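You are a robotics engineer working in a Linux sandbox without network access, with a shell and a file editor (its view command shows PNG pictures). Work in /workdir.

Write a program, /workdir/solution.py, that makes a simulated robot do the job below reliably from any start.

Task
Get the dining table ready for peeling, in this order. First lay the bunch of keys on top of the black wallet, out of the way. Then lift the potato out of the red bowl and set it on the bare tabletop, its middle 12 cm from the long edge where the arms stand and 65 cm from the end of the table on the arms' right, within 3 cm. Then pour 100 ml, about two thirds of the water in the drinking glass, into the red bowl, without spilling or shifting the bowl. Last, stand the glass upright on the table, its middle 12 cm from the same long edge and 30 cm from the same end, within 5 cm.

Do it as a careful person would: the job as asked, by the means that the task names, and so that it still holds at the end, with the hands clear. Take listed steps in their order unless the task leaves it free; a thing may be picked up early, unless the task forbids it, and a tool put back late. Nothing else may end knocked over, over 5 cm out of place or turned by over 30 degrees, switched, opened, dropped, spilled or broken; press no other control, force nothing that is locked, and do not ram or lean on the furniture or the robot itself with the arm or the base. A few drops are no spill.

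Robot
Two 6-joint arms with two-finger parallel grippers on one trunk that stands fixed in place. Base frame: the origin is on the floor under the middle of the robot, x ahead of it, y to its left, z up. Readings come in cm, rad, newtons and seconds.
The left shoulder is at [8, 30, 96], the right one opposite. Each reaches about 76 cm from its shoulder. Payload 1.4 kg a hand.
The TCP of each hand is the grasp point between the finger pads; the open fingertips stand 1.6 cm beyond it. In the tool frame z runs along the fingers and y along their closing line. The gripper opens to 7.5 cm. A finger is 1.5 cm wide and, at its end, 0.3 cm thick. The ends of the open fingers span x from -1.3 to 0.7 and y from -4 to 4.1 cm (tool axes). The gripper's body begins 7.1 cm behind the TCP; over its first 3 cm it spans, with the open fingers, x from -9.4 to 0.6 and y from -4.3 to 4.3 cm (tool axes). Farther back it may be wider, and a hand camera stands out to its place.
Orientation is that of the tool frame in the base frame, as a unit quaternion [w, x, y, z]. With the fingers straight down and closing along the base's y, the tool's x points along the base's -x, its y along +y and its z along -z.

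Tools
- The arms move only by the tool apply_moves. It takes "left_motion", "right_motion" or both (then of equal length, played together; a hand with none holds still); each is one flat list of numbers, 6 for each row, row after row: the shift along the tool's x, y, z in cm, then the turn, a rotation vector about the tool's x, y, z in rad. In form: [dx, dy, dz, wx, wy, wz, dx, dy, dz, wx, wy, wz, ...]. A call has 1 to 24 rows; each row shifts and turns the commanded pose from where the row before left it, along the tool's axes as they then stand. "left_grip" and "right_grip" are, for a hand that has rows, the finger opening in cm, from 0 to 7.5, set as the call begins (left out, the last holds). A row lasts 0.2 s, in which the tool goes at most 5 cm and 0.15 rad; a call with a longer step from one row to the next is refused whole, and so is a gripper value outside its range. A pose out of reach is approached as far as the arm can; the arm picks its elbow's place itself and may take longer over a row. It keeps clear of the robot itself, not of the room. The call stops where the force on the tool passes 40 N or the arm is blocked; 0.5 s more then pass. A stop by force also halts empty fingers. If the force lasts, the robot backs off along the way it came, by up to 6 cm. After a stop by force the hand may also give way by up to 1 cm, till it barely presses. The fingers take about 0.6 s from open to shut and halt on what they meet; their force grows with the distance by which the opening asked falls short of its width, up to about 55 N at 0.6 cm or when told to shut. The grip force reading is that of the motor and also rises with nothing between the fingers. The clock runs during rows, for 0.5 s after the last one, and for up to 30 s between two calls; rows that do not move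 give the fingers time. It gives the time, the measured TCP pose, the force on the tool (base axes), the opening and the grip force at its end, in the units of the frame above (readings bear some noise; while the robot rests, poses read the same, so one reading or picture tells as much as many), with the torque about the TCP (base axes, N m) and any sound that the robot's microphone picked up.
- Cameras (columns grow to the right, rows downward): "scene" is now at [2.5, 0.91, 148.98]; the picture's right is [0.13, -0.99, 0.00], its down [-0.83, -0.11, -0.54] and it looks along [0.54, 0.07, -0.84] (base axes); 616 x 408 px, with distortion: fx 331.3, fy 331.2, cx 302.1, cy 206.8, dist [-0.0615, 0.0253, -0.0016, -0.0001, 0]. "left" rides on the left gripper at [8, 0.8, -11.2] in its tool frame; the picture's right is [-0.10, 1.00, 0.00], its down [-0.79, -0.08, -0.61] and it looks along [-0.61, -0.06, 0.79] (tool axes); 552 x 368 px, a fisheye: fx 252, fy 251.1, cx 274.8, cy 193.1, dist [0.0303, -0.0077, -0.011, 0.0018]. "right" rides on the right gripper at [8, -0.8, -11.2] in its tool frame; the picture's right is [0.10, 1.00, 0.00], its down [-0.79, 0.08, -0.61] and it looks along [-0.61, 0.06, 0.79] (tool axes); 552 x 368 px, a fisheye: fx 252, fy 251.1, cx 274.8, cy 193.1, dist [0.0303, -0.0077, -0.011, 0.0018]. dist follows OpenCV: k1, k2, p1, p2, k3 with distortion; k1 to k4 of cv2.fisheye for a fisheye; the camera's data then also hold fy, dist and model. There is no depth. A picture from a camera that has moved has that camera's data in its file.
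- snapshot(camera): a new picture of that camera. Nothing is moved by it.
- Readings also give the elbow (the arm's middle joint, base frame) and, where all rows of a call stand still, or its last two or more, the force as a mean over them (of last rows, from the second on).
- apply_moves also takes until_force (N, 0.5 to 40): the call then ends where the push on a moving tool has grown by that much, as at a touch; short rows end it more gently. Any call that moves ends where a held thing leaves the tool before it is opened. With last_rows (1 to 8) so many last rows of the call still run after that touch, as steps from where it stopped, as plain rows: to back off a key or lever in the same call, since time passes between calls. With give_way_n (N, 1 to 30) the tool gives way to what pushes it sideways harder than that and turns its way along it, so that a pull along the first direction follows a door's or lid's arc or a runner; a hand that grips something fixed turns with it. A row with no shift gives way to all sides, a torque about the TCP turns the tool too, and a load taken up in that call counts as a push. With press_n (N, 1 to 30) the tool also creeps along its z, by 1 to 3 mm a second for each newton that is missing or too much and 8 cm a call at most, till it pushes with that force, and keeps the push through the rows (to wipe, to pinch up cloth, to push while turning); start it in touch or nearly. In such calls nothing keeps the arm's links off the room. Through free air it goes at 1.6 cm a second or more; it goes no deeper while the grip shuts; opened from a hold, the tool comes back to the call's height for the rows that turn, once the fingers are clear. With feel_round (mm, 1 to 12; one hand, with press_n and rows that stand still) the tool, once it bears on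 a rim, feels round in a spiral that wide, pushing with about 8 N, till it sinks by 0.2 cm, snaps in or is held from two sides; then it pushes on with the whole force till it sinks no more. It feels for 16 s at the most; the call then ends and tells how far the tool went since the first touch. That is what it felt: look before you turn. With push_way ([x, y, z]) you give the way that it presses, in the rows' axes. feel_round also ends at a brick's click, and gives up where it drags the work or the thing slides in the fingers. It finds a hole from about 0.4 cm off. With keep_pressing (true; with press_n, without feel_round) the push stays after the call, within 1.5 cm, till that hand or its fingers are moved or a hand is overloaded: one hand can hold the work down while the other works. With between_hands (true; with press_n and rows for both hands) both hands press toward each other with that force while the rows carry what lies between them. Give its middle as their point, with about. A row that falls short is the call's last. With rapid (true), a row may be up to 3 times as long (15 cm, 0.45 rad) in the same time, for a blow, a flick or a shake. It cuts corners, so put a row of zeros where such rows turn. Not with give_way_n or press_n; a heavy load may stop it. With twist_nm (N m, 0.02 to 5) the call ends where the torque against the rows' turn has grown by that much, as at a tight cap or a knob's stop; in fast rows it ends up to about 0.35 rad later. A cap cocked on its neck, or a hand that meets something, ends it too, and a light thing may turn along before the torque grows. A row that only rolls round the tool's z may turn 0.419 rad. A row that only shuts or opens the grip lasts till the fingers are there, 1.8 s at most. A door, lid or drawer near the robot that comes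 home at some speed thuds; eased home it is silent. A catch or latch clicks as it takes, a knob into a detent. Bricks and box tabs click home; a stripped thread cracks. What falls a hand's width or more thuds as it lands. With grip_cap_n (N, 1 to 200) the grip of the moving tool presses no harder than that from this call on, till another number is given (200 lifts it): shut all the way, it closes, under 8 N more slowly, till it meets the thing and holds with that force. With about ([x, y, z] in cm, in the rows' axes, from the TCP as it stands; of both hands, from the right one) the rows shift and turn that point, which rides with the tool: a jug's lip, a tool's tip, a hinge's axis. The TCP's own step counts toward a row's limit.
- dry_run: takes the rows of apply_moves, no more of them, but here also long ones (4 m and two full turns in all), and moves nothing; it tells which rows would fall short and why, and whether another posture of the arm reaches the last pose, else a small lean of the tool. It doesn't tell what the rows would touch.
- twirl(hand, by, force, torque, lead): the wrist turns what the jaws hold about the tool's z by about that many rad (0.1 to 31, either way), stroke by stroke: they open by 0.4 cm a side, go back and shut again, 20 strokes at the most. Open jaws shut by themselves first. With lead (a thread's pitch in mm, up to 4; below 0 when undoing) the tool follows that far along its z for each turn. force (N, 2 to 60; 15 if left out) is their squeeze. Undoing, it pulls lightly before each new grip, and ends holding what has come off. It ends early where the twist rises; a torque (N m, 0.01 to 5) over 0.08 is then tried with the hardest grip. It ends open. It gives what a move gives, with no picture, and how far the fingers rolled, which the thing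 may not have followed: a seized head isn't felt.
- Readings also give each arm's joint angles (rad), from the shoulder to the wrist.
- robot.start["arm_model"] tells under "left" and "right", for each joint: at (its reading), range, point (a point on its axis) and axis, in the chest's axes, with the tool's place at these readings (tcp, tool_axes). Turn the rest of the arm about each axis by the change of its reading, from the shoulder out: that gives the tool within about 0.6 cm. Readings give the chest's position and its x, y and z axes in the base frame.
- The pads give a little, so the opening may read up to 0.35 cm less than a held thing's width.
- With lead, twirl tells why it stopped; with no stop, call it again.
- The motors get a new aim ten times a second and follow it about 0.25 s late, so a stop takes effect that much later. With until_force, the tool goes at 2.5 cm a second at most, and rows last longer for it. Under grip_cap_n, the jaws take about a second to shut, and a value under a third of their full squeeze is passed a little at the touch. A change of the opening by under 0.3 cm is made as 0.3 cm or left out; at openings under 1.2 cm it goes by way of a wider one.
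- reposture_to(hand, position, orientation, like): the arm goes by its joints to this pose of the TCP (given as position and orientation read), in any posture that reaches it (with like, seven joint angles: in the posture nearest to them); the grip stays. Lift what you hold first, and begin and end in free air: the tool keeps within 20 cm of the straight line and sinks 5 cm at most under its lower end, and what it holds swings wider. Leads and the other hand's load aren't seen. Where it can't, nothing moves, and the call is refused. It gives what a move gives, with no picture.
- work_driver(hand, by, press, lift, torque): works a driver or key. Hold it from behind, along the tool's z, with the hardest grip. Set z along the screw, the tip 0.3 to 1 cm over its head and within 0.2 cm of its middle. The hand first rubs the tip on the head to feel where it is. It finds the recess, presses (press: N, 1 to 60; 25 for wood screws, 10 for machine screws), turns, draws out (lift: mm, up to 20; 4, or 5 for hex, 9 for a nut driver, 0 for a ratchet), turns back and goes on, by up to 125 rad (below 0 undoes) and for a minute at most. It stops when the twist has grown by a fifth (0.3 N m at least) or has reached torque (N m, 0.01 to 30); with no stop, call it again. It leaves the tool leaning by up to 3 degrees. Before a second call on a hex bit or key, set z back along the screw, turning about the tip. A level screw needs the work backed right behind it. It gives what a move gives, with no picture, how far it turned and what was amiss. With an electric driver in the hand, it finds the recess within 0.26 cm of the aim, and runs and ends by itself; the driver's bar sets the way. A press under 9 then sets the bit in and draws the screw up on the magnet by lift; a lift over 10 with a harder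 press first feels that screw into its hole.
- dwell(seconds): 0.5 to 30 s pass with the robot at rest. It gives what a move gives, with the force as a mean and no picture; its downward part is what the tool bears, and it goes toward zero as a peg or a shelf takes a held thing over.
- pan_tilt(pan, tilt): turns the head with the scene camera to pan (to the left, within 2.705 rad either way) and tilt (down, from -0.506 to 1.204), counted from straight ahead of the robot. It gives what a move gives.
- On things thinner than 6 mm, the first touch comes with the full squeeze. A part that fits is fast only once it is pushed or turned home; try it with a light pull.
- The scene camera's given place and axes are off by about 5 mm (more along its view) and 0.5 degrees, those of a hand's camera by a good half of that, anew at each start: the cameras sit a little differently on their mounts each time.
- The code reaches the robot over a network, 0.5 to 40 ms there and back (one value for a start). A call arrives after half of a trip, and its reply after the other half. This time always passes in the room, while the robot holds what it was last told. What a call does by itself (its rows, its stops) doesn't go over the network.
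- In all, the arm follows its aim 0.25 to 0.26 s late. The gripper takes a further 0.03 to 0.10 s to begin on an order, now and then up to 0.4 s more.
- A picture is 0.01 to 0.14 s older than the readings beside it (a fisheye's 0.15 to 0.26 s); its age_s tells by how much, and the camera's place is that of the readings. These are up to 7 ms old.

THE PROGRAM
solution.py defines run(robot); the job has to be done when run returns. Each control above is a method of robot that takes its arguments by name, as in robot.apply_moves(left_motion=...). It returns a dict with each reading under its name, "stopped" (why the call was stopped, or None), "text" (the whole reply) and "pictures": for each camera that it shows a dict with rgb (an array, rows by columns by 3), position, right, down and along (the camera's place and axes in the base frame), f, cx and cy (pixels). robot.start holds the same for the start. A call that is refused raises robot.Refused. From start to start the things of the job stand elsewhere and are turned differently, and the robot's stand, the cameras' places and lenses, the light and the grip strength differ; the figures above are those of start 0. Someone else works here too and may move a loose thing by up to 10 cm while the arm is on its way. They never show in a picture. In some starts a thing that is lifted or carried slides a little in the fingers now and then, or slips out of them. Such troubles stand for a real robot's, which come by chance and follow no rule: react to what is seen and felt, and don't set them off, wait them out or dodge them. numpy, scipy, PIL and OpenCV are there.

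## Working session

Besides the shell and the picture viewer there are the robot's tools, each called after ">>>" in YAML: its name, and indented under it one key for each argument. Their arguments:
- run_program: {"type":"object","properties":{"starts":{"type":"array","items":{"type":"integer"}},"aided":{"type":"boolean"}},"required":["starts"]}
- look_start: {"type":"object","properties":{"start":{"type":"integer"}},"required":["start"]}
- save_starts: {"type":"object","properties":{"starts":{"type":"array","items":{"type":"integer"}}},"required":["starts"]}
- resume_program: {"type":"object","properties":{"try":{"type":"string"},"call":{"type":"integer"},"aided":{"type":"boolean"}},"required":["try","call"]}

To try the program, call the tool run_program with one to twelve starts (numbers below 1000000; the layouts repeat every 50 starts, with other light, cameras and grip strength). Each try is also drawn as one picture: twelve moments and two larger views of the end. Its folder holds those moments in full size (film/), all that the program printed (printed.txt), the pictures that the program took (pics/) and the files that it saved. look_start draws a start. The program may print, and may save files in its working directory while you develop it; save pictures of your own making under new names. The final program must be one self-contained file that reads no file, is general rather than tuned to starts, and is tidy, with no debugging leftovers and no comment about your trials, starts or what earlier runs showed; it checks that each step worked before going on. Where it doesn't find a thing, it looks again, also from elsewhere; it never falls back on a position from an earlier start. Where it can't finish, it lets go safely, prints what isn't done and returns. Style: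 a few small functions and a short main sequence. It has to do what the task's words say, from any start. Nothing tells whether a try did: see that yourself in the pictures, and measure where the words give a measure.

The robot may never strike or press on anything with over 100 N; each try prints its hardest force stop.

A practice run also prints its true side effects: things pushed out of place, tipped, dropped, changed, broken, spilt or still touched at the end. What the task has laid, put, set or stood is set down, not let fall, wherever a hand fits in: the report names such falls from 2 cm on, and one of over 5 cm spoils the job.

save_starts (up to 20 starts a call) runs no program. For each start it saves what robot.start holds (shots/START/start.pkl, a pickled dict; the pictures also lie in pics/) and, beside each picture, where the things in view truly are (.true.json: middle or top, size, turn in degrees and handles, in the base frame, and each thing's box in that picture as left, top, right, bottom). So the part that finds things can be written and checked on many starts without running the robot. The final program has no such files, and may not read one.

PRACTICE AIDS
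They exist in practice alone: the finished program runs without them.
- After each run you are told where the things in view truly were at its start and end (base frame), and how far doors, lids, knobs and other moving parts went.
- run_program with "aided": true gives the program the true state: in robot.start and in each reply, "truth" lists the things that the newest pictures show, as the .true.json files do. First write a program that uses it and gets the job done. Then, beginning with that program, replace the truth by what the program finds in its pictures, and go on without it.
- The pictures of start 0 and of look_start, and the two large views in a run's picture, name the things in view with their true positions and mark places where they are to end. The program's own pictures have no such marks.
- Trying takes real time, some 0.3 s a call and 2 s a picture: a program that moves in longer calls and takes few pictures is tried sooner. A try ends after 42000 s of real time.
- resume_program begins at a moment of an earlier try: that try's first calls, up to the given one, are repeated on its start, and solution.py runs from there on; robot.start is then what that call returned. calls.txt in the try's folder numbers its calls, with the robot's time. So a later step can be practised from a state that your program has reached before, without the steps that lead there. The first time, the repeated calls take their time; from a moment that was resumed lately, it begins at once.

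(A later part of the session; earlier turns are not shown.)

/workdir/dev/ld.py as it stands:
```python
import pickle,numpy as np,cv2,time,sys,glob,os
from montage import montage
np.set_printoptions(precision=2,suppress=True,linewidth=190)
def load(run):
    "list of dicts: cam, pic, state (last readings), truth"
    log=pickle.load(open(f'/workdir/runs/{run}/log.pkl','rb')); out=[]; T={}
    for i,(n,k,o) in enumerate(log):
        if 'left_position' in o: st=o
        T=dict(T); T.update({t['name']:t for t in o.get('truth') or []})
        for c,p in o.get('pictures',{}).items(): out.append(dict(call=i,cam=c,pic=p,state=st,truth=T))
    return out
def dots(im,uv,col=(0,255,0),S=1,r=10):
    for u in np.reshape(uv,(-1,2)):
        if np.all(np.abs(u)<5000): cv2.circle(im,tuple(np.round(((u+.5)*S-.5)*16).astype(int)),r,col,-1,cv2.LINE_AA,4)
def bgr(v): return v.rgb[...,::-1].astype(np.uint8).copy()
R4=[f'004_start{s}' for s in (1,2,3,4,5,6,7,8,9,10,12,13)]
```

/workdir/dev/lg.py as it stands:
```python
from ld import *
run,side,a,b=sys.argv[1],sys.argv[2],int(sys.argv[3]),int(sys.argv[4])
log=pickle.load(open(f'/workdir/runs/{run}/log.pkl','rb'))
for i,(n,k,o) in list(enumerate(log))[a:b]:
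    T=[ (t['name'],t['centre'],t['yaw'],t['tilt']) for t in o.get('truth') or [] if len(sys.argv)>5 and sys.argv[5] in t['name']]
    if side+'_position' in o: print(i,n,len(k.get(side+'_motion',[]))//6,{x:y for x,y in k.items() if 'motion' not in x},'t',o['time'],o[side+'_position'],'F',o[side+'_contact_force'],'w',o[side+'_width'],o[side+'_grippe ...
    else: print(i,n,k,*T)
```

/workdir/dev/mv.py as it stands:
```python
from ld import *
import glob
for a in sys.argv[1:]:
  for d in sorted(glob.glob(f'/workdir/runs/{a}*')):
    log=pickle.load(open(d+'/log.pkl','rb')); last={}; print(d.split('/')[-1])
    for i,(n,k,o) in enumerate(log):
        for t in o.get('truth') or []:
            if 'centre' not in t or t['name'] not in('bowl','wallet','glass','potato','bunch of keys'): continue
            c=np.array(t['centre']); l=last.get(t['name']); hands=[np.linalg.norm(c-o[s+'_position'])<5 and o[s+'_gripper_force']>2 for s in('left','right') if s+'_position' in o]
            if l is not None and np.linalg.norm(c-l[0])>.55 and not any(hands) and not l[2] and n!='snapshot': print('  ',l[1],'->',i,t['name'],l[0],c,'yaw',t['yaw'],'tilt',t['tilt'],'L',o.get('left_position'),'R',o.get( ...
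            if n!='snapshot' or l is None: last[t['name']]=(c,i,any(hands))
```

>>> run_program:
  starts: [7,8,9,10,11,12,13,14]
  aided: true

```text
start 7: the program ran to its end; ended at 305 s after 172 calls; force stops 0; side effects: none; picture: runs/022_start7/film.png
truly, at the start (base frame, cm): bunch of keys middle [51.8, 5.6, 79.3], turned -17.0 degrees; wallet middle [53.4, 24.4, 79.9], turned 139.0 degrees; potato middle [61.0, -18.0, 81.7], turned 180.0 degrees; dining table top [87.0, 5.0, 79.0], turned -180.0 degrees; glass middle [60.4, -51.1, 84.5], turned 86.0 degrees; bowl middle [61.0, -18.0, 82.0], turned -180.0 degrees; charging plug middle [79.8, 25.4, 79.4], turned -108.0 degrees
truly, at the end (base frame, cm): bunch of keys middle [54.4, 24.3, 81.1], turned 19.0 degrees; wallet middle [53.5, 24.6, 79.9], turned 139.0 degrees; potato middle [58.6, 0.3, 81.2], turned -149.0 degrees; dining table top [87.0, 5.0, 79.0], turned -180.0 degrees; glass middle [58.6, -34.7, 84.5], turned 104.0 degrees; bowl middle [60.9, -18.1, 82.0], turned 179.0 degrees
16 table [ 0.24  0.45 -0.35] 0.35
19   head glass q 0.43 [ -0.55   0.96   0.08 -79.  ] at [ 59.85 -50.14]
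29   hand keys q 0.54 [ 0.77 -0.21  0.28 -3.34] at [52.57  5.39]
   [call 34 stopped: stopped in row 4 (left hand): the held thing left the tool; the commanded pose is now the measured one ]
35 took keys left tcp-truth [-0.57  0.61  1.22] then [ 1.08 -0.6   0.87] w 0.0 pitch 41 delta 23
Trying again: the hand does not hold the keys
44   head glass q 0.44 [ -0.63   1.04   0.14 -86.36] at [ 59.77 -50.06]
49   hand keys q 0.59 [ 0.63 -0.22  0.34 -4.47] at [54.13  5.38]
   [call 54 stopped: stopped in row 4 (left hand): the held thing left the tool; the commanded pose is now the measured one ]
55 took keys left tcp-truth [-0.74  0.61  1.2 ] then [ 1.12 -0.47  0.83] w 0.0 pitch 41 delta 26
Trying again: the hand does not hold the keys
69   hand keys q 0.51 [ 0.74 -0.1   0.26 -3.96] at [55.44  5.5 ]
75 took keys left tcp-truth [-0.76  0.88  1.13] then [ 0.53 -0.24  0.03] w 4.32 pitch 42 delta 23
80   hand wallet q 0.57 [ 1.07  0.03 -0.61 -3.12] at [54.47 24.43]
87 set down at [52.46 24.71 82.26]
92   head glass q 0.44 [ -0.61   1.02   0.11 -85.81] at [ 59.79 -50.08]
102   hand bowl q 0.84 [0.07 0.09 0.05 1.79] at [ 61.07 -17.91]
106 took potato right tcp-truth [0.4  0.45 0.68] then [-0.23 -0.05 -0.64] w 5.57 pitch 43 delta 181
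116 set down at [58.54  0.59 81.23]
122   head glass q 0.45 [-0.79  1.14  0.14 84.21] at [ 59.61 -49.96]
126   hand glass q 0.54 [  0.64  -0.41  -0.12 -86.45] at [ 61.04 -51.51]
129   hand glass q 0.51 [  0.54  -0.4   -0.14 -79.25] at [ 60.94 -51.5 ]
129   level 7.19 q 0.77 ml 147.2
132   hand glass q 0.67 [  0.02  -0.1   -0.05 -85.53] at [ 60.42 -51.2 ]
135 took glass right tcp-truth [-0.02 -0.1  -0.09] then [ 0.01 -0.12  0.06] w 5.86 pitch 26 delta 107
140   held slide [0.02 0.06 0.08] q 0.50 tilt 0.4 2 err [ 0.23 -0.14  0.06]
143   held slide [ 0.02  0.01 -0.03] q 0.45 tilt 1.7 1 err [ 0.16  0.32 -0.14]
143   hand bowl q 0.89 [ 0.23  0.55 -0.17  4.8 ] at [ 61.13 -17.55]
148 tip 76.9 -> 75.6 [ 0.84 -0.06  0.9 ] [0.22 1.1 ]
154   held slide [0.07 0.05 0.04] q 0.49 tilt 0.3 1 err [ 0.16  0.07 -0.14]
162 set down at [ 58.26 -34.54  84.47]
167   hand glass q 0.67 [-0.16 -0.   -0.1  71.15] at [ 58.44 -34.7 ]
167   level 3.27 q 0.57 ml 51.9
The table is ready.
calls 172 cpu 42

start 8: the program ran to its end; ended at 208 s after 130 calls; force stops 0; side effects: none; picture: runs/022_start8/film.png
truly, at the start (base frame, cm): bunch of keys middle [55.9, -3.7, 79.3], turned 180.0 degrees; wallet middle [57.2, 33.2, 79.9], turned 122.0 degrees; potato middle [66.0, -23.0, 81.7], turned 180.0 degrees; dining table top [92.0, 0.0, 79.0], turned -180.0 degrees; glass middle [58.6, -40.4, 84.5], turned 177.0 degrees; bowl middle [66.0, -23.0, 82.0], turned -180.0 degrees
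truly, at the end (base frame, cm): bunch of keys middle [56.9, 33.7, 81.1], turned 169.0 degrees; wallet middle [57.2, 33.3, 79.9], turned 122.0 degrees; potato middle [63.3, -5.0, 81.2], turned -155.0 degrees; dining table top [92.0, 0.0, 79.0], turned -180.0 degrees; glass middle [63.2, -39.9, 84.5], turned 179.0 degrees; bowl middle [66.0, -23.0, 82.0], turned 180.0 degrees
16 table [ 0.33  0.4  -0.52] 0.34
19   head potato q 0.85 [ 1.31  0.3   0.02 -0.36] at [ 67.31 -22.7 ]
29   hand keys q 0.73 [0.68 0.1  0.25 5.69] at [56.58 -3.6 ]
35 took keys left tcp-truth [1.1  0.35 1.44] then [ 0.62 -0.29  0.03] w 2.46 pitch 42 delta 193
40   hand wallet q 0.60 [ 0.85  0.47 -0.47  0.33] at [58.05 33.67]
47 set down at [58.61 33.64 82.58]
52   head potato q 0.84 [ 1.28  0.36  0.01 -1.87] at [ 67.28 -22.64]
62   hand bowl q 0.86 [ 0.08 -0.2   0.01 -2.59] at [ 66.08 -23.2 ]
66 took potato right tcp-truth [ 0.76 -0.06  0.58] then [-0.28  0.17 -0.57] w 5.58 pitch 43 delta 182
76 set down at [63.44 -4.55 81.21]
86   hand glass q 0.68 [-0.12 -0.18 -0.06  1.87] at [ 58.48 -40.58]
86   level 7.34 q 0.74 ml 151.1
89   hand glass q 0.66 [-0.19 -0.17 -0.09  8.13] at [ 58.41 -40.57]
93 took glass right tcp-truth [-0.25  0.02 -0.1 ] then [ 0.08 -0.09  0.08] w 6.24 pitch 27 delta 188
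98   held slide [ 0.5   0.09 -0.07] q 0.41 tilt 0.3 1 err [ 0.31  0.07 -0.02]
101   held slide [-0.28 -0.11 -0.06] q 0.40 tilt 0.5 1 err [ 0.14  0.33 -0.  ]
101   hand bowl q 0.92 [ 0.33  0.43 -0.05  8.56] at [ 66.33 -22.57]
106 tip 76.0 -> 75.1 [1.13 0.21 0.94] [0.12 1.1 ]
113   held slide [-0.2  -0.14  0.11] q 0.44 tilt 0.7 2 err [ 0.14  0.07 -0.04]
122 set down at [ 62.82 -39.61  84.54]
125   hand glass q 0.69 [ 0.07  0.14 -0.11  5.97] at [ 63.27 -39.76]
125   level 3.44 q 0.58 ml 55.8
The table is ready.
calls 130 cpu 18

start 9: the program ran to its end; ended at 208 s after 126 calls; force stops 0; side effects: none; picture: runs/022_start9/film.png
truly, at the start (base frame, cm): bunch of keys middle [62.6, 18.4, 79.3], turned 169.0 degrees; wallet middle [56.4, 31.8, 79.9], turned 29.0 degrees; potato middle [61.0, -13.0, 81.7], turned 180.0 degrees; dining table top [87.0, 10.0, 79.0], turned -180.0 degrees; glass middle [72.3, -38.8, 84.5], turned -28.0 degrees; bowl middle [61.0, -13.0, 82.0], turned -180.0 degrees; charging plug middle [79.8, 30.4, 79.4], turned -108.0 degrees
truly, at the end (base frame, cm): bunch of keys middle [57.4, 29.2, 81.1], turned 160.0 degrees; wallet middle [56.4, 31.8, 79.9], turned 29.0 degrees; potato middle [58.5, 5.0, 81.2], turned -143.0 degrees; dining table top [87.0, 10.0, 79.0], turned -180.0 degrees; glass middle [58.7, -30.3, 84.5], turned -22.0 degrees; bowl middle [61.0, -13.0, 82.0], turned 180.0 degrees
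16 table [-0.02 -0.14 -0.71] 0.40
29   hand keys q 0.81 [ 0.12 -0.23  0.43  4.48] at [62.72 18.17]
35 took keys left tcp-truth [ 0.64 -0.37  1.34] then [ 0.47 -0.14  0.04] w 2.42 pitch 41 delta 185
   [call 38 stopped: stopped in row 10 (left hand): the held thing left the tool; the commanded pose is now the measured one ]
Trying again: the hand does not hold the keys
56   hand bowl q 0.84 [  0.04   0.14  -0.02 -13.32] at [ 61.04 -12.86]
60 took potato right tcp-truth [0.36 0.71 0.92] then [-0.34 -0.12 -0.64] w 5.59 pitch 43 delta 183
70 set down at [58.23  5.01 81.48]
81   hand glass q 0.71 [ 0.24  0.22 -0.07 29.68] at [ 72.54 -38.58]
81   level 7.31 q 0.79 ml 150.3
84   hand glass q 0.70 [-0.08  0.31  0.09 31.26] at [ 72.22 -38.49]
87 took glass right tcp-truth [ 0.07  0.32 -0.22] then [ 0.1  -0.06  0.2 ] w 5.83 pitch 27 delta 339
93   held slide [-0.1  -0.01  0.12] q 0.52 tilt 0.3 0 err [-0.09  0.1   0.4 ]
96   held slide [ 0.06 -0.03  0.11] q 0.43 tilt 0.9 2 err [-0.07  0.43  0.02]
96   hand bowl q 0.86 [0.29 0.65 0.04 4.34] at [ 61.29 -12.35]
101 tip 76.2 -> 75.3 [0.98 0.1  0.7 ] [0.31 1.1 ]
108   held slide [0.16 0.04 0.13] q 0.49 tilt 0.6 1 err [-0.03  0.08  0.03]
116 set down at [ 58.23 -30.13  84.48]
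121   hand glass q 0.66 [-0.08 -0.14 -0.16 24.48] at [ 58.62 -30.44]
121   level 3.21 q 0.47 ml 50.7
The table is ready.
calls 126 cpu 21

start 10: the program ran to its end; ended at 212 s after 135 calls; force stops 0; side effects: none; picture: runs/022_start10/film.png
truly, at the start (base frame, cm): bunch of keys middle [48.9, 10.3, 79.3], turned 13.0 degrees; wallet middle [64.0, 34.7, 79.9], turned 125.0 degrees; potato middle [61.0, -13.0, 81.7], turned 180.0 degrees; dining table top [87.0, 10.0, 79.0], turned -180.0 degrees; glass middle [66.2, -30.0, 84.5], turned -116.0 degrees; bowl middle [61.0, -13.0, 82.0], turned -180.0 degrees; charging plug middle [79.8, 30.4, 79.4], turned -108.0 degrees
truly, at the end (base frame, cm): bunch of keys middle [64.6, 34.9, 81.1], turned 32.0 degrees; wallet middle [64.1, 34.8, 79.9], turned 124.0 degrees; potato middle [57.8, 4.6, 81.2], turned -141.0 degrees; dining table top [87.0, 10.0, 79.0], turned -180.0 degrees; glass middle [58.2, -29.9, 84.5], turned -115.0 degrees; bowl middle [61.0, -13.0, 82.0], turned 180.0 degrees
16 table [-0.19  0.17  0.18] 0.44
29   hand keys q 0.76 [ 0.41 -0.32  0.35 -4.71] at [49.31  9.98]
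35 took keys left tcp-truth [-1.34 -0.37  1.23] then [ 0.49 -0.14 -0.  ] w 4.29 pitch 41 delta 26
40   hand wallet q 0.59 [ 0.47  0.3  -0.25 -0.76] at [64.47 35.  ]
47 set down at [62.51 34.75 82.33]
63   hand bowl q 0.87 [ 0.33  0.1  -0.3  -3.76] at [ 61.33 -12.9 ]
67 took potato right tcp-truth [0.46 0.77 0.76] then [-0.19 -0.13 -0.51] w 5.54 pitch 43 delta 185
79 set down at [58.02  5.31 81.44]
90   hand glass q 0.70 [ -0.08  -0.06   0.05 -65.71] at [ 66.12 -30.06]
90   level 7.18 q 0.75 ml 146.9
93   hand glass q 0.70 [  0.02   0.01  -0.18 -62.2 ] at [ 66.22 -29.99]
98 took glass right tcp-truth [0.18 0.21 0.02] then [0.01 0.01 0.02] w 5.91 pitch 27 delta 244
103   held slide [ 0.05  0.   -0.24] q 0.50 tilt 0.7 1 err [ 0.14  0.26 -0.1 ]
106   held slide [ 0.09  0.07 -0.24] q 0.45 tilt 0.1 0 err [ 0.23  0.39 -0.18]
106   hand bowl q 0.87 [ 0.57  0.71 -0.13 -7.78] at [ 61.57 -12.29]
111 tip 77.0 -> 76.0 [0.98 0.11 0.95] [0.31 1.1 ]
118   held slide [ 0.08  0.05 -0.28] q 0.51 tilt 0.5 1 err [ 0.24  0.16 -0.2 ]
125 set down at [ 57.99 -29.82  84.54]
130   hand glass q 0.67 [ -0.16  -0.13  -0.11 -64.04] at [ 58.04 -30.03]
130   level 3.11 q 0.48 ml 48.4
The table is ready.
calls 135 cpu 21

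start 11: the program ran to its end; ended at 207 s after 128 calls; force stops 0; side effects: none; picture: runs/022_start11/film.png
truly, at the start (base frame, cm): bunch of keys middle [63.2, 12.1, 79.3], turned 23.0 degrees; wallet middle [61.0, 36.4, 79.9], turned 109.0 degrees; potato middle [61.0, -13.0, 81.7], turned 180.0 degrees; dining table top [87.0, 10.0, 79.0], turned -180.0 degrees; glass middle [68.1, -40.5, 84.5], turned -55.0 degrees; bowl middle [61.0, -13.0, 82.0], turned -180.0 degrees; charging plug middle [79.8, 30.4, 79.4], turned -108.0 degrees
truly, at the end (base frame, cm): bunch of keys middle [62.0, 36.5, 81.1], turned 33.0 degrees; wallet middle [61.0, 36.5, 79.9], turned 109.0 degrees; potato middle [59.3, 5.2, 81.2], turned -145.0 degrees; dining table top [87.0, 10.0, 79.0], turned -180.0 degrees; glass middle [59.0, -30.2, 84.5], turned -45.0 degrees; bowl middle [60.9, -12.9, 82.0], turned -180.0 degrees
16 table [ 0.5  -0.11 -0.44] 0.40
19   head potato q 0.86 [ 1.48 -0.34  0.03 -1.16] at [ 62.48 -13.34]
29   hand keys q 0.82 [ 0.23 -0.16  0.36 -2.6 ] at [63.43 11.94]
35 took keys left tcp-truth [-1.25 -0.56  1.29] then [ 0.04 -0.09 -0.08] w 4.29 pitch 41 delta 24
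40   hand wallet q 0.61 [ 0.47  0.16 -0.22  2.28] at [61.47 36.56]
47 set down at [60.1  36.11 82.31]
52   head potato q 0.85 [ 1.45 -0.31  0.04 -1.76] at [ 62.45 -13.31]
62   hand bowl q 0.84 [-0.26  0.08  0.18 -8.81] at [ 60.74 -12.92]
66 took potato right tcp-truth [0.13 0.64 0.87] then [-0.31 -0.11 -0.52] w 5.57 pitch 43 delta 181
76 set down at [58.83  5.1  81.55]
86   hand glass q 0.68 [-0.04 -0.15 -0.02 56.25] at [ 68.06 -40.65]
86   level 7.34 q 0.76 ml 151.2
89   hand glass q 0.69 [-0.13  0.27 -0.05 55.24] at [ 67.97 -40.23]
93 took glass right tcp-truth [-0.14  0.25 -0.13] then [-0.03  0.04 -0.14] w 6.29 pitch 27 delta 314
98   held slide [-0.01 -0.05 -0.06] q 0.45 tilt 1.2 1 err [0.02 0.38 0.17]
101   held slide [ 0.    0.04 -0.12] q 0.42 tilt 1.2 2 err [-0.16  0.3   0.02]
101   hand bowl q 0.88 [ 0.22  0.58  0.03 -0.  ] at [ 61.12 -12.32]
106 tip 76.0 -> 74.9 [0.87 0.05 0.82] [0.31 1.1 ]
112   held slide [-0.02  0.03 -0.1 ] q 0.45 tilt 0.7 1 err [-0.13  0.   -0.1 ]
120 set down at [ 58.46 -30.11  84.23]
123   hand glass q 0.65 [-0.33  0.15 -0.05 48.55] at [ 58.67 -30.05]
123   level 3.21 q 0.48 ml 50.7
The table is ready.
calls 128 cpu 20

start 12: the program ran to its end; ended at 304 s after 229 calls; force stops 0; side effects: glass tipped; spilled 149 ml or g; something was spilt; picture: runs/022_start12/film.png
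truly, at the start (base frame, cm): bunch of keys middle [58.8, 16.9, 79.3], turned -148.0 degrees; wallet middle [71.1, 28.3, 79.9], turned 84.0 degrees; potato middle [66.0, -18.0, 81.7], turned 180.0 degrees; dining table top [92.0, 5.0, 79.0], turned -180.0 degrees; glass middle [74.3, -34.9, 84.5], turned 173.0 degrees; bowl middle [66.0, -18.0, 82.0], turned -180.0 degrees
truly, at the end (base frame, cm): bunch of keys middle [71.9, 28.2, 81.1], turned -116.0 degrees; wallet middle [71.1, 28.3, 79.9], turned 84.0 degrees; potato middle [62.8, 0.5, 81.2], turned -152.0 degrees; dining table top [92.0, 5.0, 79.0], turned -180.0 degrees; glass middle [82.1, -37.0, 82.0], turned -101.0 degrees; bowl middle [66.0, -18.0, 82.0], turned 180.0 degrees
truly, parts that move: remote power button slides from 0 (shut) to 2 (open) mm: -0 at the start, -0 to -0 on the way, -0 at the end; remote plus button slides from 0 (shut) to 2 (open) mm: -0 at the start, -0 to -0 on the way, -0 at the end; remote minus button slides from 0 (shut) to 2 (open) mm: -0 at the start, -0 to -0 on the way, -0 at the end
d glass q 0.32 [ -2.47   1.46   0.01 -74.99] at [ 79.63 -35.54]
148   head glass q 0.27 [ -3.27   1.14  -0.15 -66.01] at [ 78.83 -35.86]
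Trying again: not found: glass
151   head glass q 0.32 [ -3.03   1.81  -0.07 -76.13] at [ 79.07 -35.19]
154   head glass q 0.30 [ -2.53   1.76  -0.14 -79.96] at [ 79.57 -35.24]
157   head glass q 0.28 [ -3.18   0.75  -0.14 -68.6 ] at [ 78.92 -36.25]
Trying again: not found: glass
160   head glass q 0.33 [ -3.15   2.09  -0.04 -77.68] at [ 78.95 -34.91]
163   head glass q 0.31 [ -2.23   1.3   -0.04 -77.97] at [ 79.87 -35.7 ]
166   head glass q 0.27 [ -2.98   1.02  -0.15 -75.88] at [ 79.12 -35.98]
Trying again: not found: glass
169   head glass q 0.32 [ -2.73   1.33  -0.06 -76.03] at [ 79.37 -35.67]
172   head glass q 0.30 [ -2.7    1.9   -0.17 -82.29] at [ 79.4 -35.1]
175   head glass q 0.28 [ -3.07   0.8   -0.13 -73.07] at [ 79.03 -36.2 ]
Trying again: not found: glass
178   head glass q 0.33 [ -2.67   1.66  -0.07 -72.42] at [ 79.43 -35.34]
181   head glass q 0.32 [ -2.82   1.85  -0.12 -81.97] at [ 79.28 -35.15]
184   head glass q 0.27 [ -2.89   1.12  -0.08 -73.61] at [ 79.21 -35.88]
Trying again: not found: glass
187   head glass q 0.30 [ -2.98   1.38  -0.07 -78.4 ] at [ 79.12 -35.62]
190   head glass q 0.33 [ -2.5    1.74  -0.12 -83.27] at [ 79.6  -35.26]
193   head glass q 0.26 [ -3.12   1.35  -0.07 -66.82] at [ 78.98 -35.65]
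Trying again: not found: glass
196   head glass q 0.33 [ -2.77   1.43  -0.15 -70.3 ] at [ 79.33 -35.57]
199   head glass q 0.32 [ -2.25   1.55  -0.12 -79.69] at [ 79.85 -35.45]
202   head glass q 0.27 [ -2.83   0.68  -0.18 -81.7 ] at [ 79.27 -36.32]
Trying again: not found: glass
205   head glass q 0.30 [ -2.92   1.25  -0.08 -77.17] at [ 79.18 -35.75]
208   head glass q 0.31 [ -2.24   1.83  -0.11 -83.23] at [ 79.86 -35.17]
211   head glass q 0.27 [ -3.25   1.57  -0.15 -76.96] at [ 78.85 -35.43]
Trying again: not found: glass
214   head glass q 0.29 [ -3.69   2.22  -0.04 -74.02] at [ 78.41 -34.78]
217   head glass q 0.32 [ -2.85   2.01  -0.1  -71.41] at [ 79.25 -34.99]
220   head glass q 0.24 [ -3.02   1.93  -0.19 -78.8 ] at [ 79.08 -35.07]
Trying again: not found: glass
223   head glass q 0.34 [ -2.74   1.47  -0.03 -76.88] at [ 79.36 -35.53]
226   head glass q 0.34 [ -2.38   1.43  -0.18 -76.58] at [ 79.72 -35.57]
229   head glass q 0.34 [  0.49  56.44   0.08 -71.73] at [82.59 19.44]
Trying again: not found: glass
Not done: pour the water into the bowl; stand the glass in its place
calls 229 cpu 43

start 13: the program ran to its end; ended at 208 s after 132 calls; force stops 0; side effects: none; picture: runs/022_start13/film.png
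truly, at the start (base frame, cm): bunch of keys middle [63.9, 13.4, 79.3], turned -101.0 degrees; wallet middle [60.5, 28.3, 79.9], turned -76.0 degrees; potato middle [61.0, -18.0, 81.7], turned 180.0 degrees; dining table top [87.0, 5.0, 79.0], turned -180.0 degrees; glass middle [50.8, -46.6, 84.5], turned 167.0 degrees; bowl middle [61.0, -18.0, 82.0], turned -180.0 degrees; charging plug middle [79.8, 25.4, 79.4], turned -108.0 degrees
truly, at the end (base frame, cm): bunch of keys middle [60.6, 27.4, 81.1], turned -76.0 degrees; wallet middle [60.5, 28.3, 79.9], turned -76.0 degrees; potato middle [57.4, -0.2, 81.2], turned -144.0 degrees; dining table top [87.0, 5.0, 79.0], turned -180.0 degrees; glass middle [57.8, -35.1, 84.5], turned -177.0 degrees; bowl middle [61.0, -18.0, 82.0], turned 180.0 degrees
16 table [-0.67 -0.13  0.54] 0.35
29   hand keys q 0.82 [-0.31  0.17  0.56  2.39] at [63.59 13.57]
35 took keys left tcp-truth [-0.57  1.42  1.33] then [ 0.13 -0.03  0.07] w 4.4 pitch 42 delta 287
40   hand wallet q 0.58 [ 0.07  0.04 -0.07 -0.87] at [60.57 28.34]
47 set down at [59.09 28.4  82.49]
63   hand bowl q 0.85 [ 0.55  0.01 -0.22  7.57] at [ 61.55 -17.99]
67 took potato right tcp-truth [0.75 0.49 0.72] then [-0.25 -0.   -0.49] w 5.56 pitch 43 delta 185
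77 set down at [57.55 -0.   81.43]
87   hand glass q 0.43 [ 0.26 -0.32 -0.2  20.94] at [ 51.06 -46.92]
87   level 7.34 q 0.72 ml 151.2
92   hand glass q 0.62 [-0.01 -0.27 -0.03 28.57] at [ 50.79 -46.87]
95 took glass right tcp-truth [ 0.06 -0.3  -0.01] then [ 0.05 -0.02 -0.08] w 6.26 pitch 27 delta 188
99   held slide [ 0.16  0.01 -0.09] q 0.49 tilt 1.4 1 err [ 0.19 -0.22 -0.12]
102   held slide [ 0.1  -0.02 -0.19] q 0.43 tilt 1.4 2 err [ 0.3   0.21 -0.17]
102   hand bowl q 0.90 [  0.49   0.4   -0.16 -11.28] at [ 61.49 -17.6 ]
108 tip 76.0 -> 75.0 [ 0.96 -0.01  0.87] [0.22 1.1 ]
114   held slide [ 0.13  0.05 -0.18] q 0.49 tilt 0.5 2 err [ 0.3  -0.09 -0.19]
122 set down at [ 57.46 -35.12  84.4 ]
127   hand glass q 0.65 [ 0.17 -0.08 -0.27 -1.28] at [ 57.97 -35.18]
127   level 3.35 q 0.57 ml 53.9
The table is ready.
calls 132 cpu 21

start 14: the program ran to its end; ended at 205 s after 131 calls; force stops 0; side effects: none; picture: runs/022_start14/film.png
truly, at the start (base frame, cm): bunch of keys middle [57.6, 0.2, 79.3], turned 108.0 degrees; wallet middle [61.3, 20.2, 79.9], turned 105.0 degrees; potato middle [61.0, -18.0, 81.7], turned 180.0 degrees; dining table top [87.0, 5.0, 79.0], turned -180.0 degrees; glass middle [64.2, -31.4, 84.5], turned -73.0 degrees; bowl middle [61.0, -18.0, 82.0], turned -180.0 degrees; charging plug middle [79.8, 25.4, 79.4], turned -108.0 degrees
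truly, at the end (base frame, cm): bunch of keys middle [61.5, 21.4, 81.1], turned 97.0 degrees; wallet middle [61.3, 20.2, 79.9], turned 105.0 degrees; potato middle [58.4, 0.2, 81.2], turned -150.0 degrees; dining table top [87.0, 5.0, 79.0], turned -180.0 degrees; glass middle [58.7, -34.8, 84.5], turned -94.0 degrees; bowl middle [61.0, -18.0, 82.0], turned 180.0 degrees
16 table [0.03 0.37 0.68] 0.39
29   hand keys q 0.76 [ 0.55 -0.02  0.15  2.16] at [58.15  0.18]
35 took keys left tcp-truth [ 0.41 -1.07  1.34] then [ 0.2   0.15 -0.04] w 4.39 pitch 41 delta 110
40   hand wallet q 0.53 [ 0.46  0.31 -0.    1.09] at [61.76 20.51]
47 set down at [61.28 20.48 82.4 ]
63   hand bowl q 0.83 [0.01 0.29 0.1  3.47] at [ 61.01 -17.71]
67 took potato right tcp-truth [0.71 0.8  0.82] then [-0.39 -0.3  -0.65] w 5.58 pitch 42 delta 180
78 set down at [58.18  0.47 81.37]
88   hand glass q 0.60 [-0.1   0.09  0.11 69.4 ] at [ 64.1  -31.31]
88   level 7.21 q 0.73 ml 147.8
91   hand glass q 0.62 [-0.18 -0.05 -0.04 75.77] at [ 64.02 -31.45]
95 took glass right tcp-truth [-0.23  0.15 -0.36] then [ 0.03 -0.01  0.03] w 6.28 pitch 27 delta 271
100   held slide [ 0.13 -0.01  0.11] q 0.42 tilt 0.9 1 err [-0.15 -0.    0.3 ]
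103   held slide [ 0.05 -0.04  0.09] q 0.39 tilt 0.4 1 err [-0.19  0.17  0.13]
103   hand bowl q 0.90 [ 0.22  0.39  0.15 10.05] at [ 61.22 -17.61]
109 tip 76.8 -> 75.6 [ 0.91 -0.04  0.59] [0.22 1.1 ]
115   held slide [ 0.04 -0.01  0.16] q 0.43 tilt 0.6 1 err [-0.19 -0.03  0.09]
123 set down at [ 58.07 -34.62  84.17]
126   hand glass q 0.63 [  0.15  -0.16  -0.19 -86.61] at [ 58.85 -34.96]
126   level 3.14 q 0.49 ml 49.1
The table is ready.
calls 131 cpu 20
```

```bash
cd /workdir/dev; head -40 ../runs/022_start12/printed.txt; python3 lg.py 022_start12 right 84 112 glass | cut -c1-230; python3 mv.py 022 | cut -c1-200
```

```text
16 table [ 0.1   0.85 -0.07] 0.36
29   hand keys q 0.76 [-0.17  0.19  0.52  4.37] at [58.63 17.09]
35 took keys left tcp-truth [0.15 0.98 1.23] then [ 0.41 -0.04  0.1 ] w 4.35 pitch 42 delta 242
40   hand wallet q 0.62 [ 0.9  -0.04 -0.23  2.01] at [72.   28.26]
47 set down at [71.63 29.1  82.43]
63   hand bowl q 0.81 [ 0.18  0.21 -0.1  -2.63] at [ 66.18 -17.79]
67 took potato right tcp-truth [0.97 0.28 0.82] then [-0.31  0.05 -0.59] w 5.58 pitch 42 delta 180
81 set down at [63.41  0.99 81.45]
92   hand glass q 0.61 [ 0.1  -0.23  0.07  9.02] at [ 74.4  -35.13]
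92   level 7.29 q 0.66 ml 149.8
95   hand glass q 0.58 [-0.07 -0.27 -0.04  5.9 ] at [ 74.23 -35.17]
98 took glass right tcp-truth [-0.22 -0.09 -0.71] then [ 1.37 -0.17  2.64] w 6.48 pitch 28 delta 178
104   held slide [ 0.72  0.01 -0.11] q 0.42 tilt 1.7 2 err [ 1.04 -0.12  0.19]
110   held slide [ 0.05 -0.02  0.09] q 0.39 tilt 1.0 4 err [0.8  0.21 0.77]
110   hand bowl q 0.52 [ 6.76  4.08 -0.23 -2.68] at [ 72.76 -13.92]
113   held slide [-0.    0.04  0.04] q 0.41 tilt 0.8 3 err [ 0.06  0.23 -0.01]
113   hand bowl q 0.47 [ 10.27   5.35  -0.24 -13.6 ] at [ 76.27 -12.65]
116   held slide [-0.01  0.09  0.1 ] q 0.41 tilt 0.9 3 err [ 0.1   0.29 -0.02]
116   hand bowl q 0.49 [12.24  7.08 -0.14 -0.3 ] at [ 78.24 -10.92]
Trying again: the hand's camera does not find the bowl
119   held slide [0.04 0.07 0.07] q 0.42 tilt 1.2 5 err [ 0.51 -0.23  0.01]
127 set down at [ 74.72 -35.2   86.54]
133   head glass q 0.31 [ -2.83   1.46  -0.13 -68.18] at [ 79.27 -35.54]
136   head glass q 0.30 [ -2.53   1.53  -0.05 -76.4 ] at [ 79.57 -35.47]
139   head glass q 0.27 [ -3.28   1.18  -0.09 -73.09] at [ 78.82 -35.82]
Trying again: not found: glass
142   head glass q 0.31 [ -3.06   1.29  -0.06 -69.49] at [ 79.04 -35.71]
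145   head glass q 0.32 [ -2.47   1.46   0.01 -74.99] at [ 79.63 -35.54]
148   head glass q 0.27 [ -3.27   1.14  -0.15 -66.01] at [ 78.83 -35.86]
Trying again: not found: glass
151   head glass q 0.32 [ -3.03   1.81  -0.07 -76.13] at [ 79.07 -35.19]
154   head glass q 0.30 [ -2.53   1.76  -0.14 -79.96] at [ 79.57 -35.24]
157   head glass q 0.28 [ -3.18   0.75  -0.14 -68.6 ] at [ 78.92 -36.25]
Trying again: not found: glass
160   head glass q 0.33 [ -3.15   2.09  -0.04 -77.68] at [ 78.95 -34.91]
163   head glass q 0.31 [ -2.23   1.3   -0.04 -77.97] at [ 79.87 -35.7 ]
166   head glass q 0.27 [ -2.98   1.02  -0.15 -75.88] at [ 79.12 -35.98]
Trying again: not found: glass
169   head glass q 0.32 [ -2.73   1.33  -0.06 -76.03] at [ 79.37 -35.67]
172   head glass q 0.30 [ -2.7    1.9   -0.17 -82.29] at [ 79.4 -35.1]
84 apply_moves 23 {} t 139.8 [19.84, -67.42, 104.65] F [0.9, -2.1, 0.3] w 7.47 0.0  ('glass', [74.3, -34.9, 84.5], 173.0, 0)
85 pan_tilt 0 {'pan': 0.0, 'tilt': 0.85} t 140.8 [19.84, -67.41, 104.65] F [2.1, -3.0, 1.7] w 7.47 0.0  ('glass', [74.3, -34.9, 84.5], 173.0, 0)
86 dwell 0 {'seconds': 0.5} t 141.8 [19.83, -67.41, 104.65] F [1.5, -2.7, 0.6] w 7.47 0.1  ('glass', [74.3, -34.9, 84.5], 173.0, 0)
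87 snapshot {'camera': 'scene'} ('glass', [74.3, -34.9, 84.5], 173.0, 0)
88 apply_moves 15 {} t 146.4 [45.42, -59.07, 101.22] F [-3.0, 2.2, -1.4] w 7.47 0.0  ('glass', [74.3, -34.9, 84.5], 173.0, 0)
89 apply_moves 15 {} t 149.9 [62.58, -32.96, 95.25] F [-4.8, -1.2, -1.7] w 7.47 0.0  ('glass', [74.3, -34.9, 84.5], 173.0, 0)
90 apply_moves 2 {} t 150.9 [62.85, -33.25, 93.64] F [1.7, -1.0, 2.7] w 7.47 0.0  ('glass', [74.3, -34.9, 84.5], 173.0, 0)
91 dwell 0 {'seconds': 0.5} t 151.9 [62.85, -33.25, 93.61] F [-0.2, -0.2, 2.1] w 7.47 0.0  ('glass', [74.3, -34.9, 84.5], 173.0, 0)
92 snapshot {'camera': 'right'} ('glass', [74.3, -34.9, 84.5], 173.0, 0)
93 apply_moves 5 {} t 153.8 [66.41, -34.28, 84.27] F [-1.0, 0.5, 2.9] w 7.47 0.0  ('glass', [74.3, -34.9, 84.5], 173.0, 0)
94 dwell 0 {'seconds': 0.5} t 154.8 [66.41, -34.3, 84.27] F [-0.4, 1.1, 1.5] w 7.47 0.0  ('glass', [74.3, -34.9, 84.5], 173.0, 0)
95 snapshot {'camera': 'right'} ('glass', [74.3, -34.9, 84.5], 173.0, 0)
96 apply_moves 2 {} t 156.0 [69.73, -34.62, 81.54] F [-10.8, 1.7, 0.7] w 7.47 0.0  ('glass', [74.3, -34.9, 84.5], 173.0, 0)
97 apply_moves 6 {} t 157.8 [75.12, -34.92, 81.23] F [-4.5, -0.9, 2.2] w 7.47 0.0  ('glass', [74.3, -34.9, 84.5], 173.0, 0)
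98 apply_moves 5 {'grip_cap_n': 35, 'right_grip': 0.0} t 159.7 [76.74, -35.06, 83.74] F [9.3, -1.6, 0.4] w 6.48 32.6  ('glass', [74.2, -34.9, 84.5], 174.0, 1)
99 apply_moves 3 {} t 161.0 [75.87, -34.93, 83.86] F [-1.0, -0.2, -2.1] w 6.48 32.7  ('glass', [73.3, -34.9, 84.5], 174.0, 0)
100 apply_moves 3 {} t 162.2 [75.38, -35.19, 83.97] F [-4.6, 1.1, -3.5] w 6.48 32.2  ('glass', [72.9, -34.9, 84.5], 174.0, 0)
101 apply_moves 3 {} t 163.3 [76.15, -35.08, 84.82] F [4.8, 0.5, -2.0] w 6.48 32.1  ('glass', [73.4, -35.0, 85.3], 173.0, 1)
102 apply_moves 2 {} t 164.2 [76.33, -34.96, 84.9] F [-8.2, 0.6, -5.0] w 6.48 32.3  ('glass', [73.6, -34.9, 85.5], 174.0, 2)
103 dwell 0 {'seconds': 0.5} t 165.3 [76.34, -34.98, 85.0] F [3.4, -0.8, -5.3] w 6.48 32.2  ('glass', [73.6, -34.9, 85.5], 174.0, 2)
104 snapshot {'camera': 'right'} ('glass', [73.6, -34.9, 85.5], 174.0, 2)
105 apply_moves 2 {} t 166.5 [76.54, -34.89, 87.35] F [11.5, -0.8, -5.8] w 6.48 31.9  ('glass', [73.7, -34.9, 87.8], 174.0, 3)
106 apply_moves 2 {} t 167.6 [76.52, -35.29, 86.95] F [11.5, 0.6, -2.1] w 6.48 32.6  ('glass', [73.7, -34.9, 87.4], 174.0, 3)
107 apply_moves 2 {} t 168.6 [76.27, -34.93, 85.77] F [-8.7, -1.2, -1.3] w 6.48 32.5  ('glass', [73.4, -34.9, 86.3], 174.0, 2)
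108 apply_moves 9 {} t 170.9 [64.91, -31.55, 88.68] F [1.0, -1.4, -2.2] w 6.48 32.2  ('glass', [59.3, -31.6, 84.7], -180.0, 4)
109 dwell 0 {'seconds': 0.5} t 171.9 [62.93, -31.43, 85.96] F [-7.0, -0.3, -4.0] w 6.48 32.5  ('glass', [60.5, -31.6, 85.8], -180.0, 4)
110 snapshot {'camera': 'right'} ('glass', [60.5, -31.6, 85.9], -180.0, 4)
111 apply_moves 6 {} t 174.0 [70.92, -27.89, 86.43] F [-14.2, -1.0, -2.3] w 6.48 32.8  ('glass', [69.2, -28.0, 87.1], -177.0, 3)
022_start10
022_start11
022_start12
   125 -> 126 glass [ 82.  -37.6  82. ] [ 82.1 -37.   82. ] yaw -101.0 tilt 88 L [20.17, 66.97, 105.68] R [67.46, -34.56, 87.86]
022_start13
022_start14
022_start7
   33 -> 34 bunch of keys [51.8  5.6 79.3] [53.6  5.6 79.3] yaw -13.0 tilt 0 L [51.67, 5.64, 82.17] R [20.27, -67.26, 105.42]
   53 -> 54 bunch of keys [53.5  5.6 79.3] [54.7  5.6 79.3] yaw -16.0 tilt 0 L [53.21, 5.57, 82.16] R [20.27, -67.26, 105.42]
022_start8
022_start9
```

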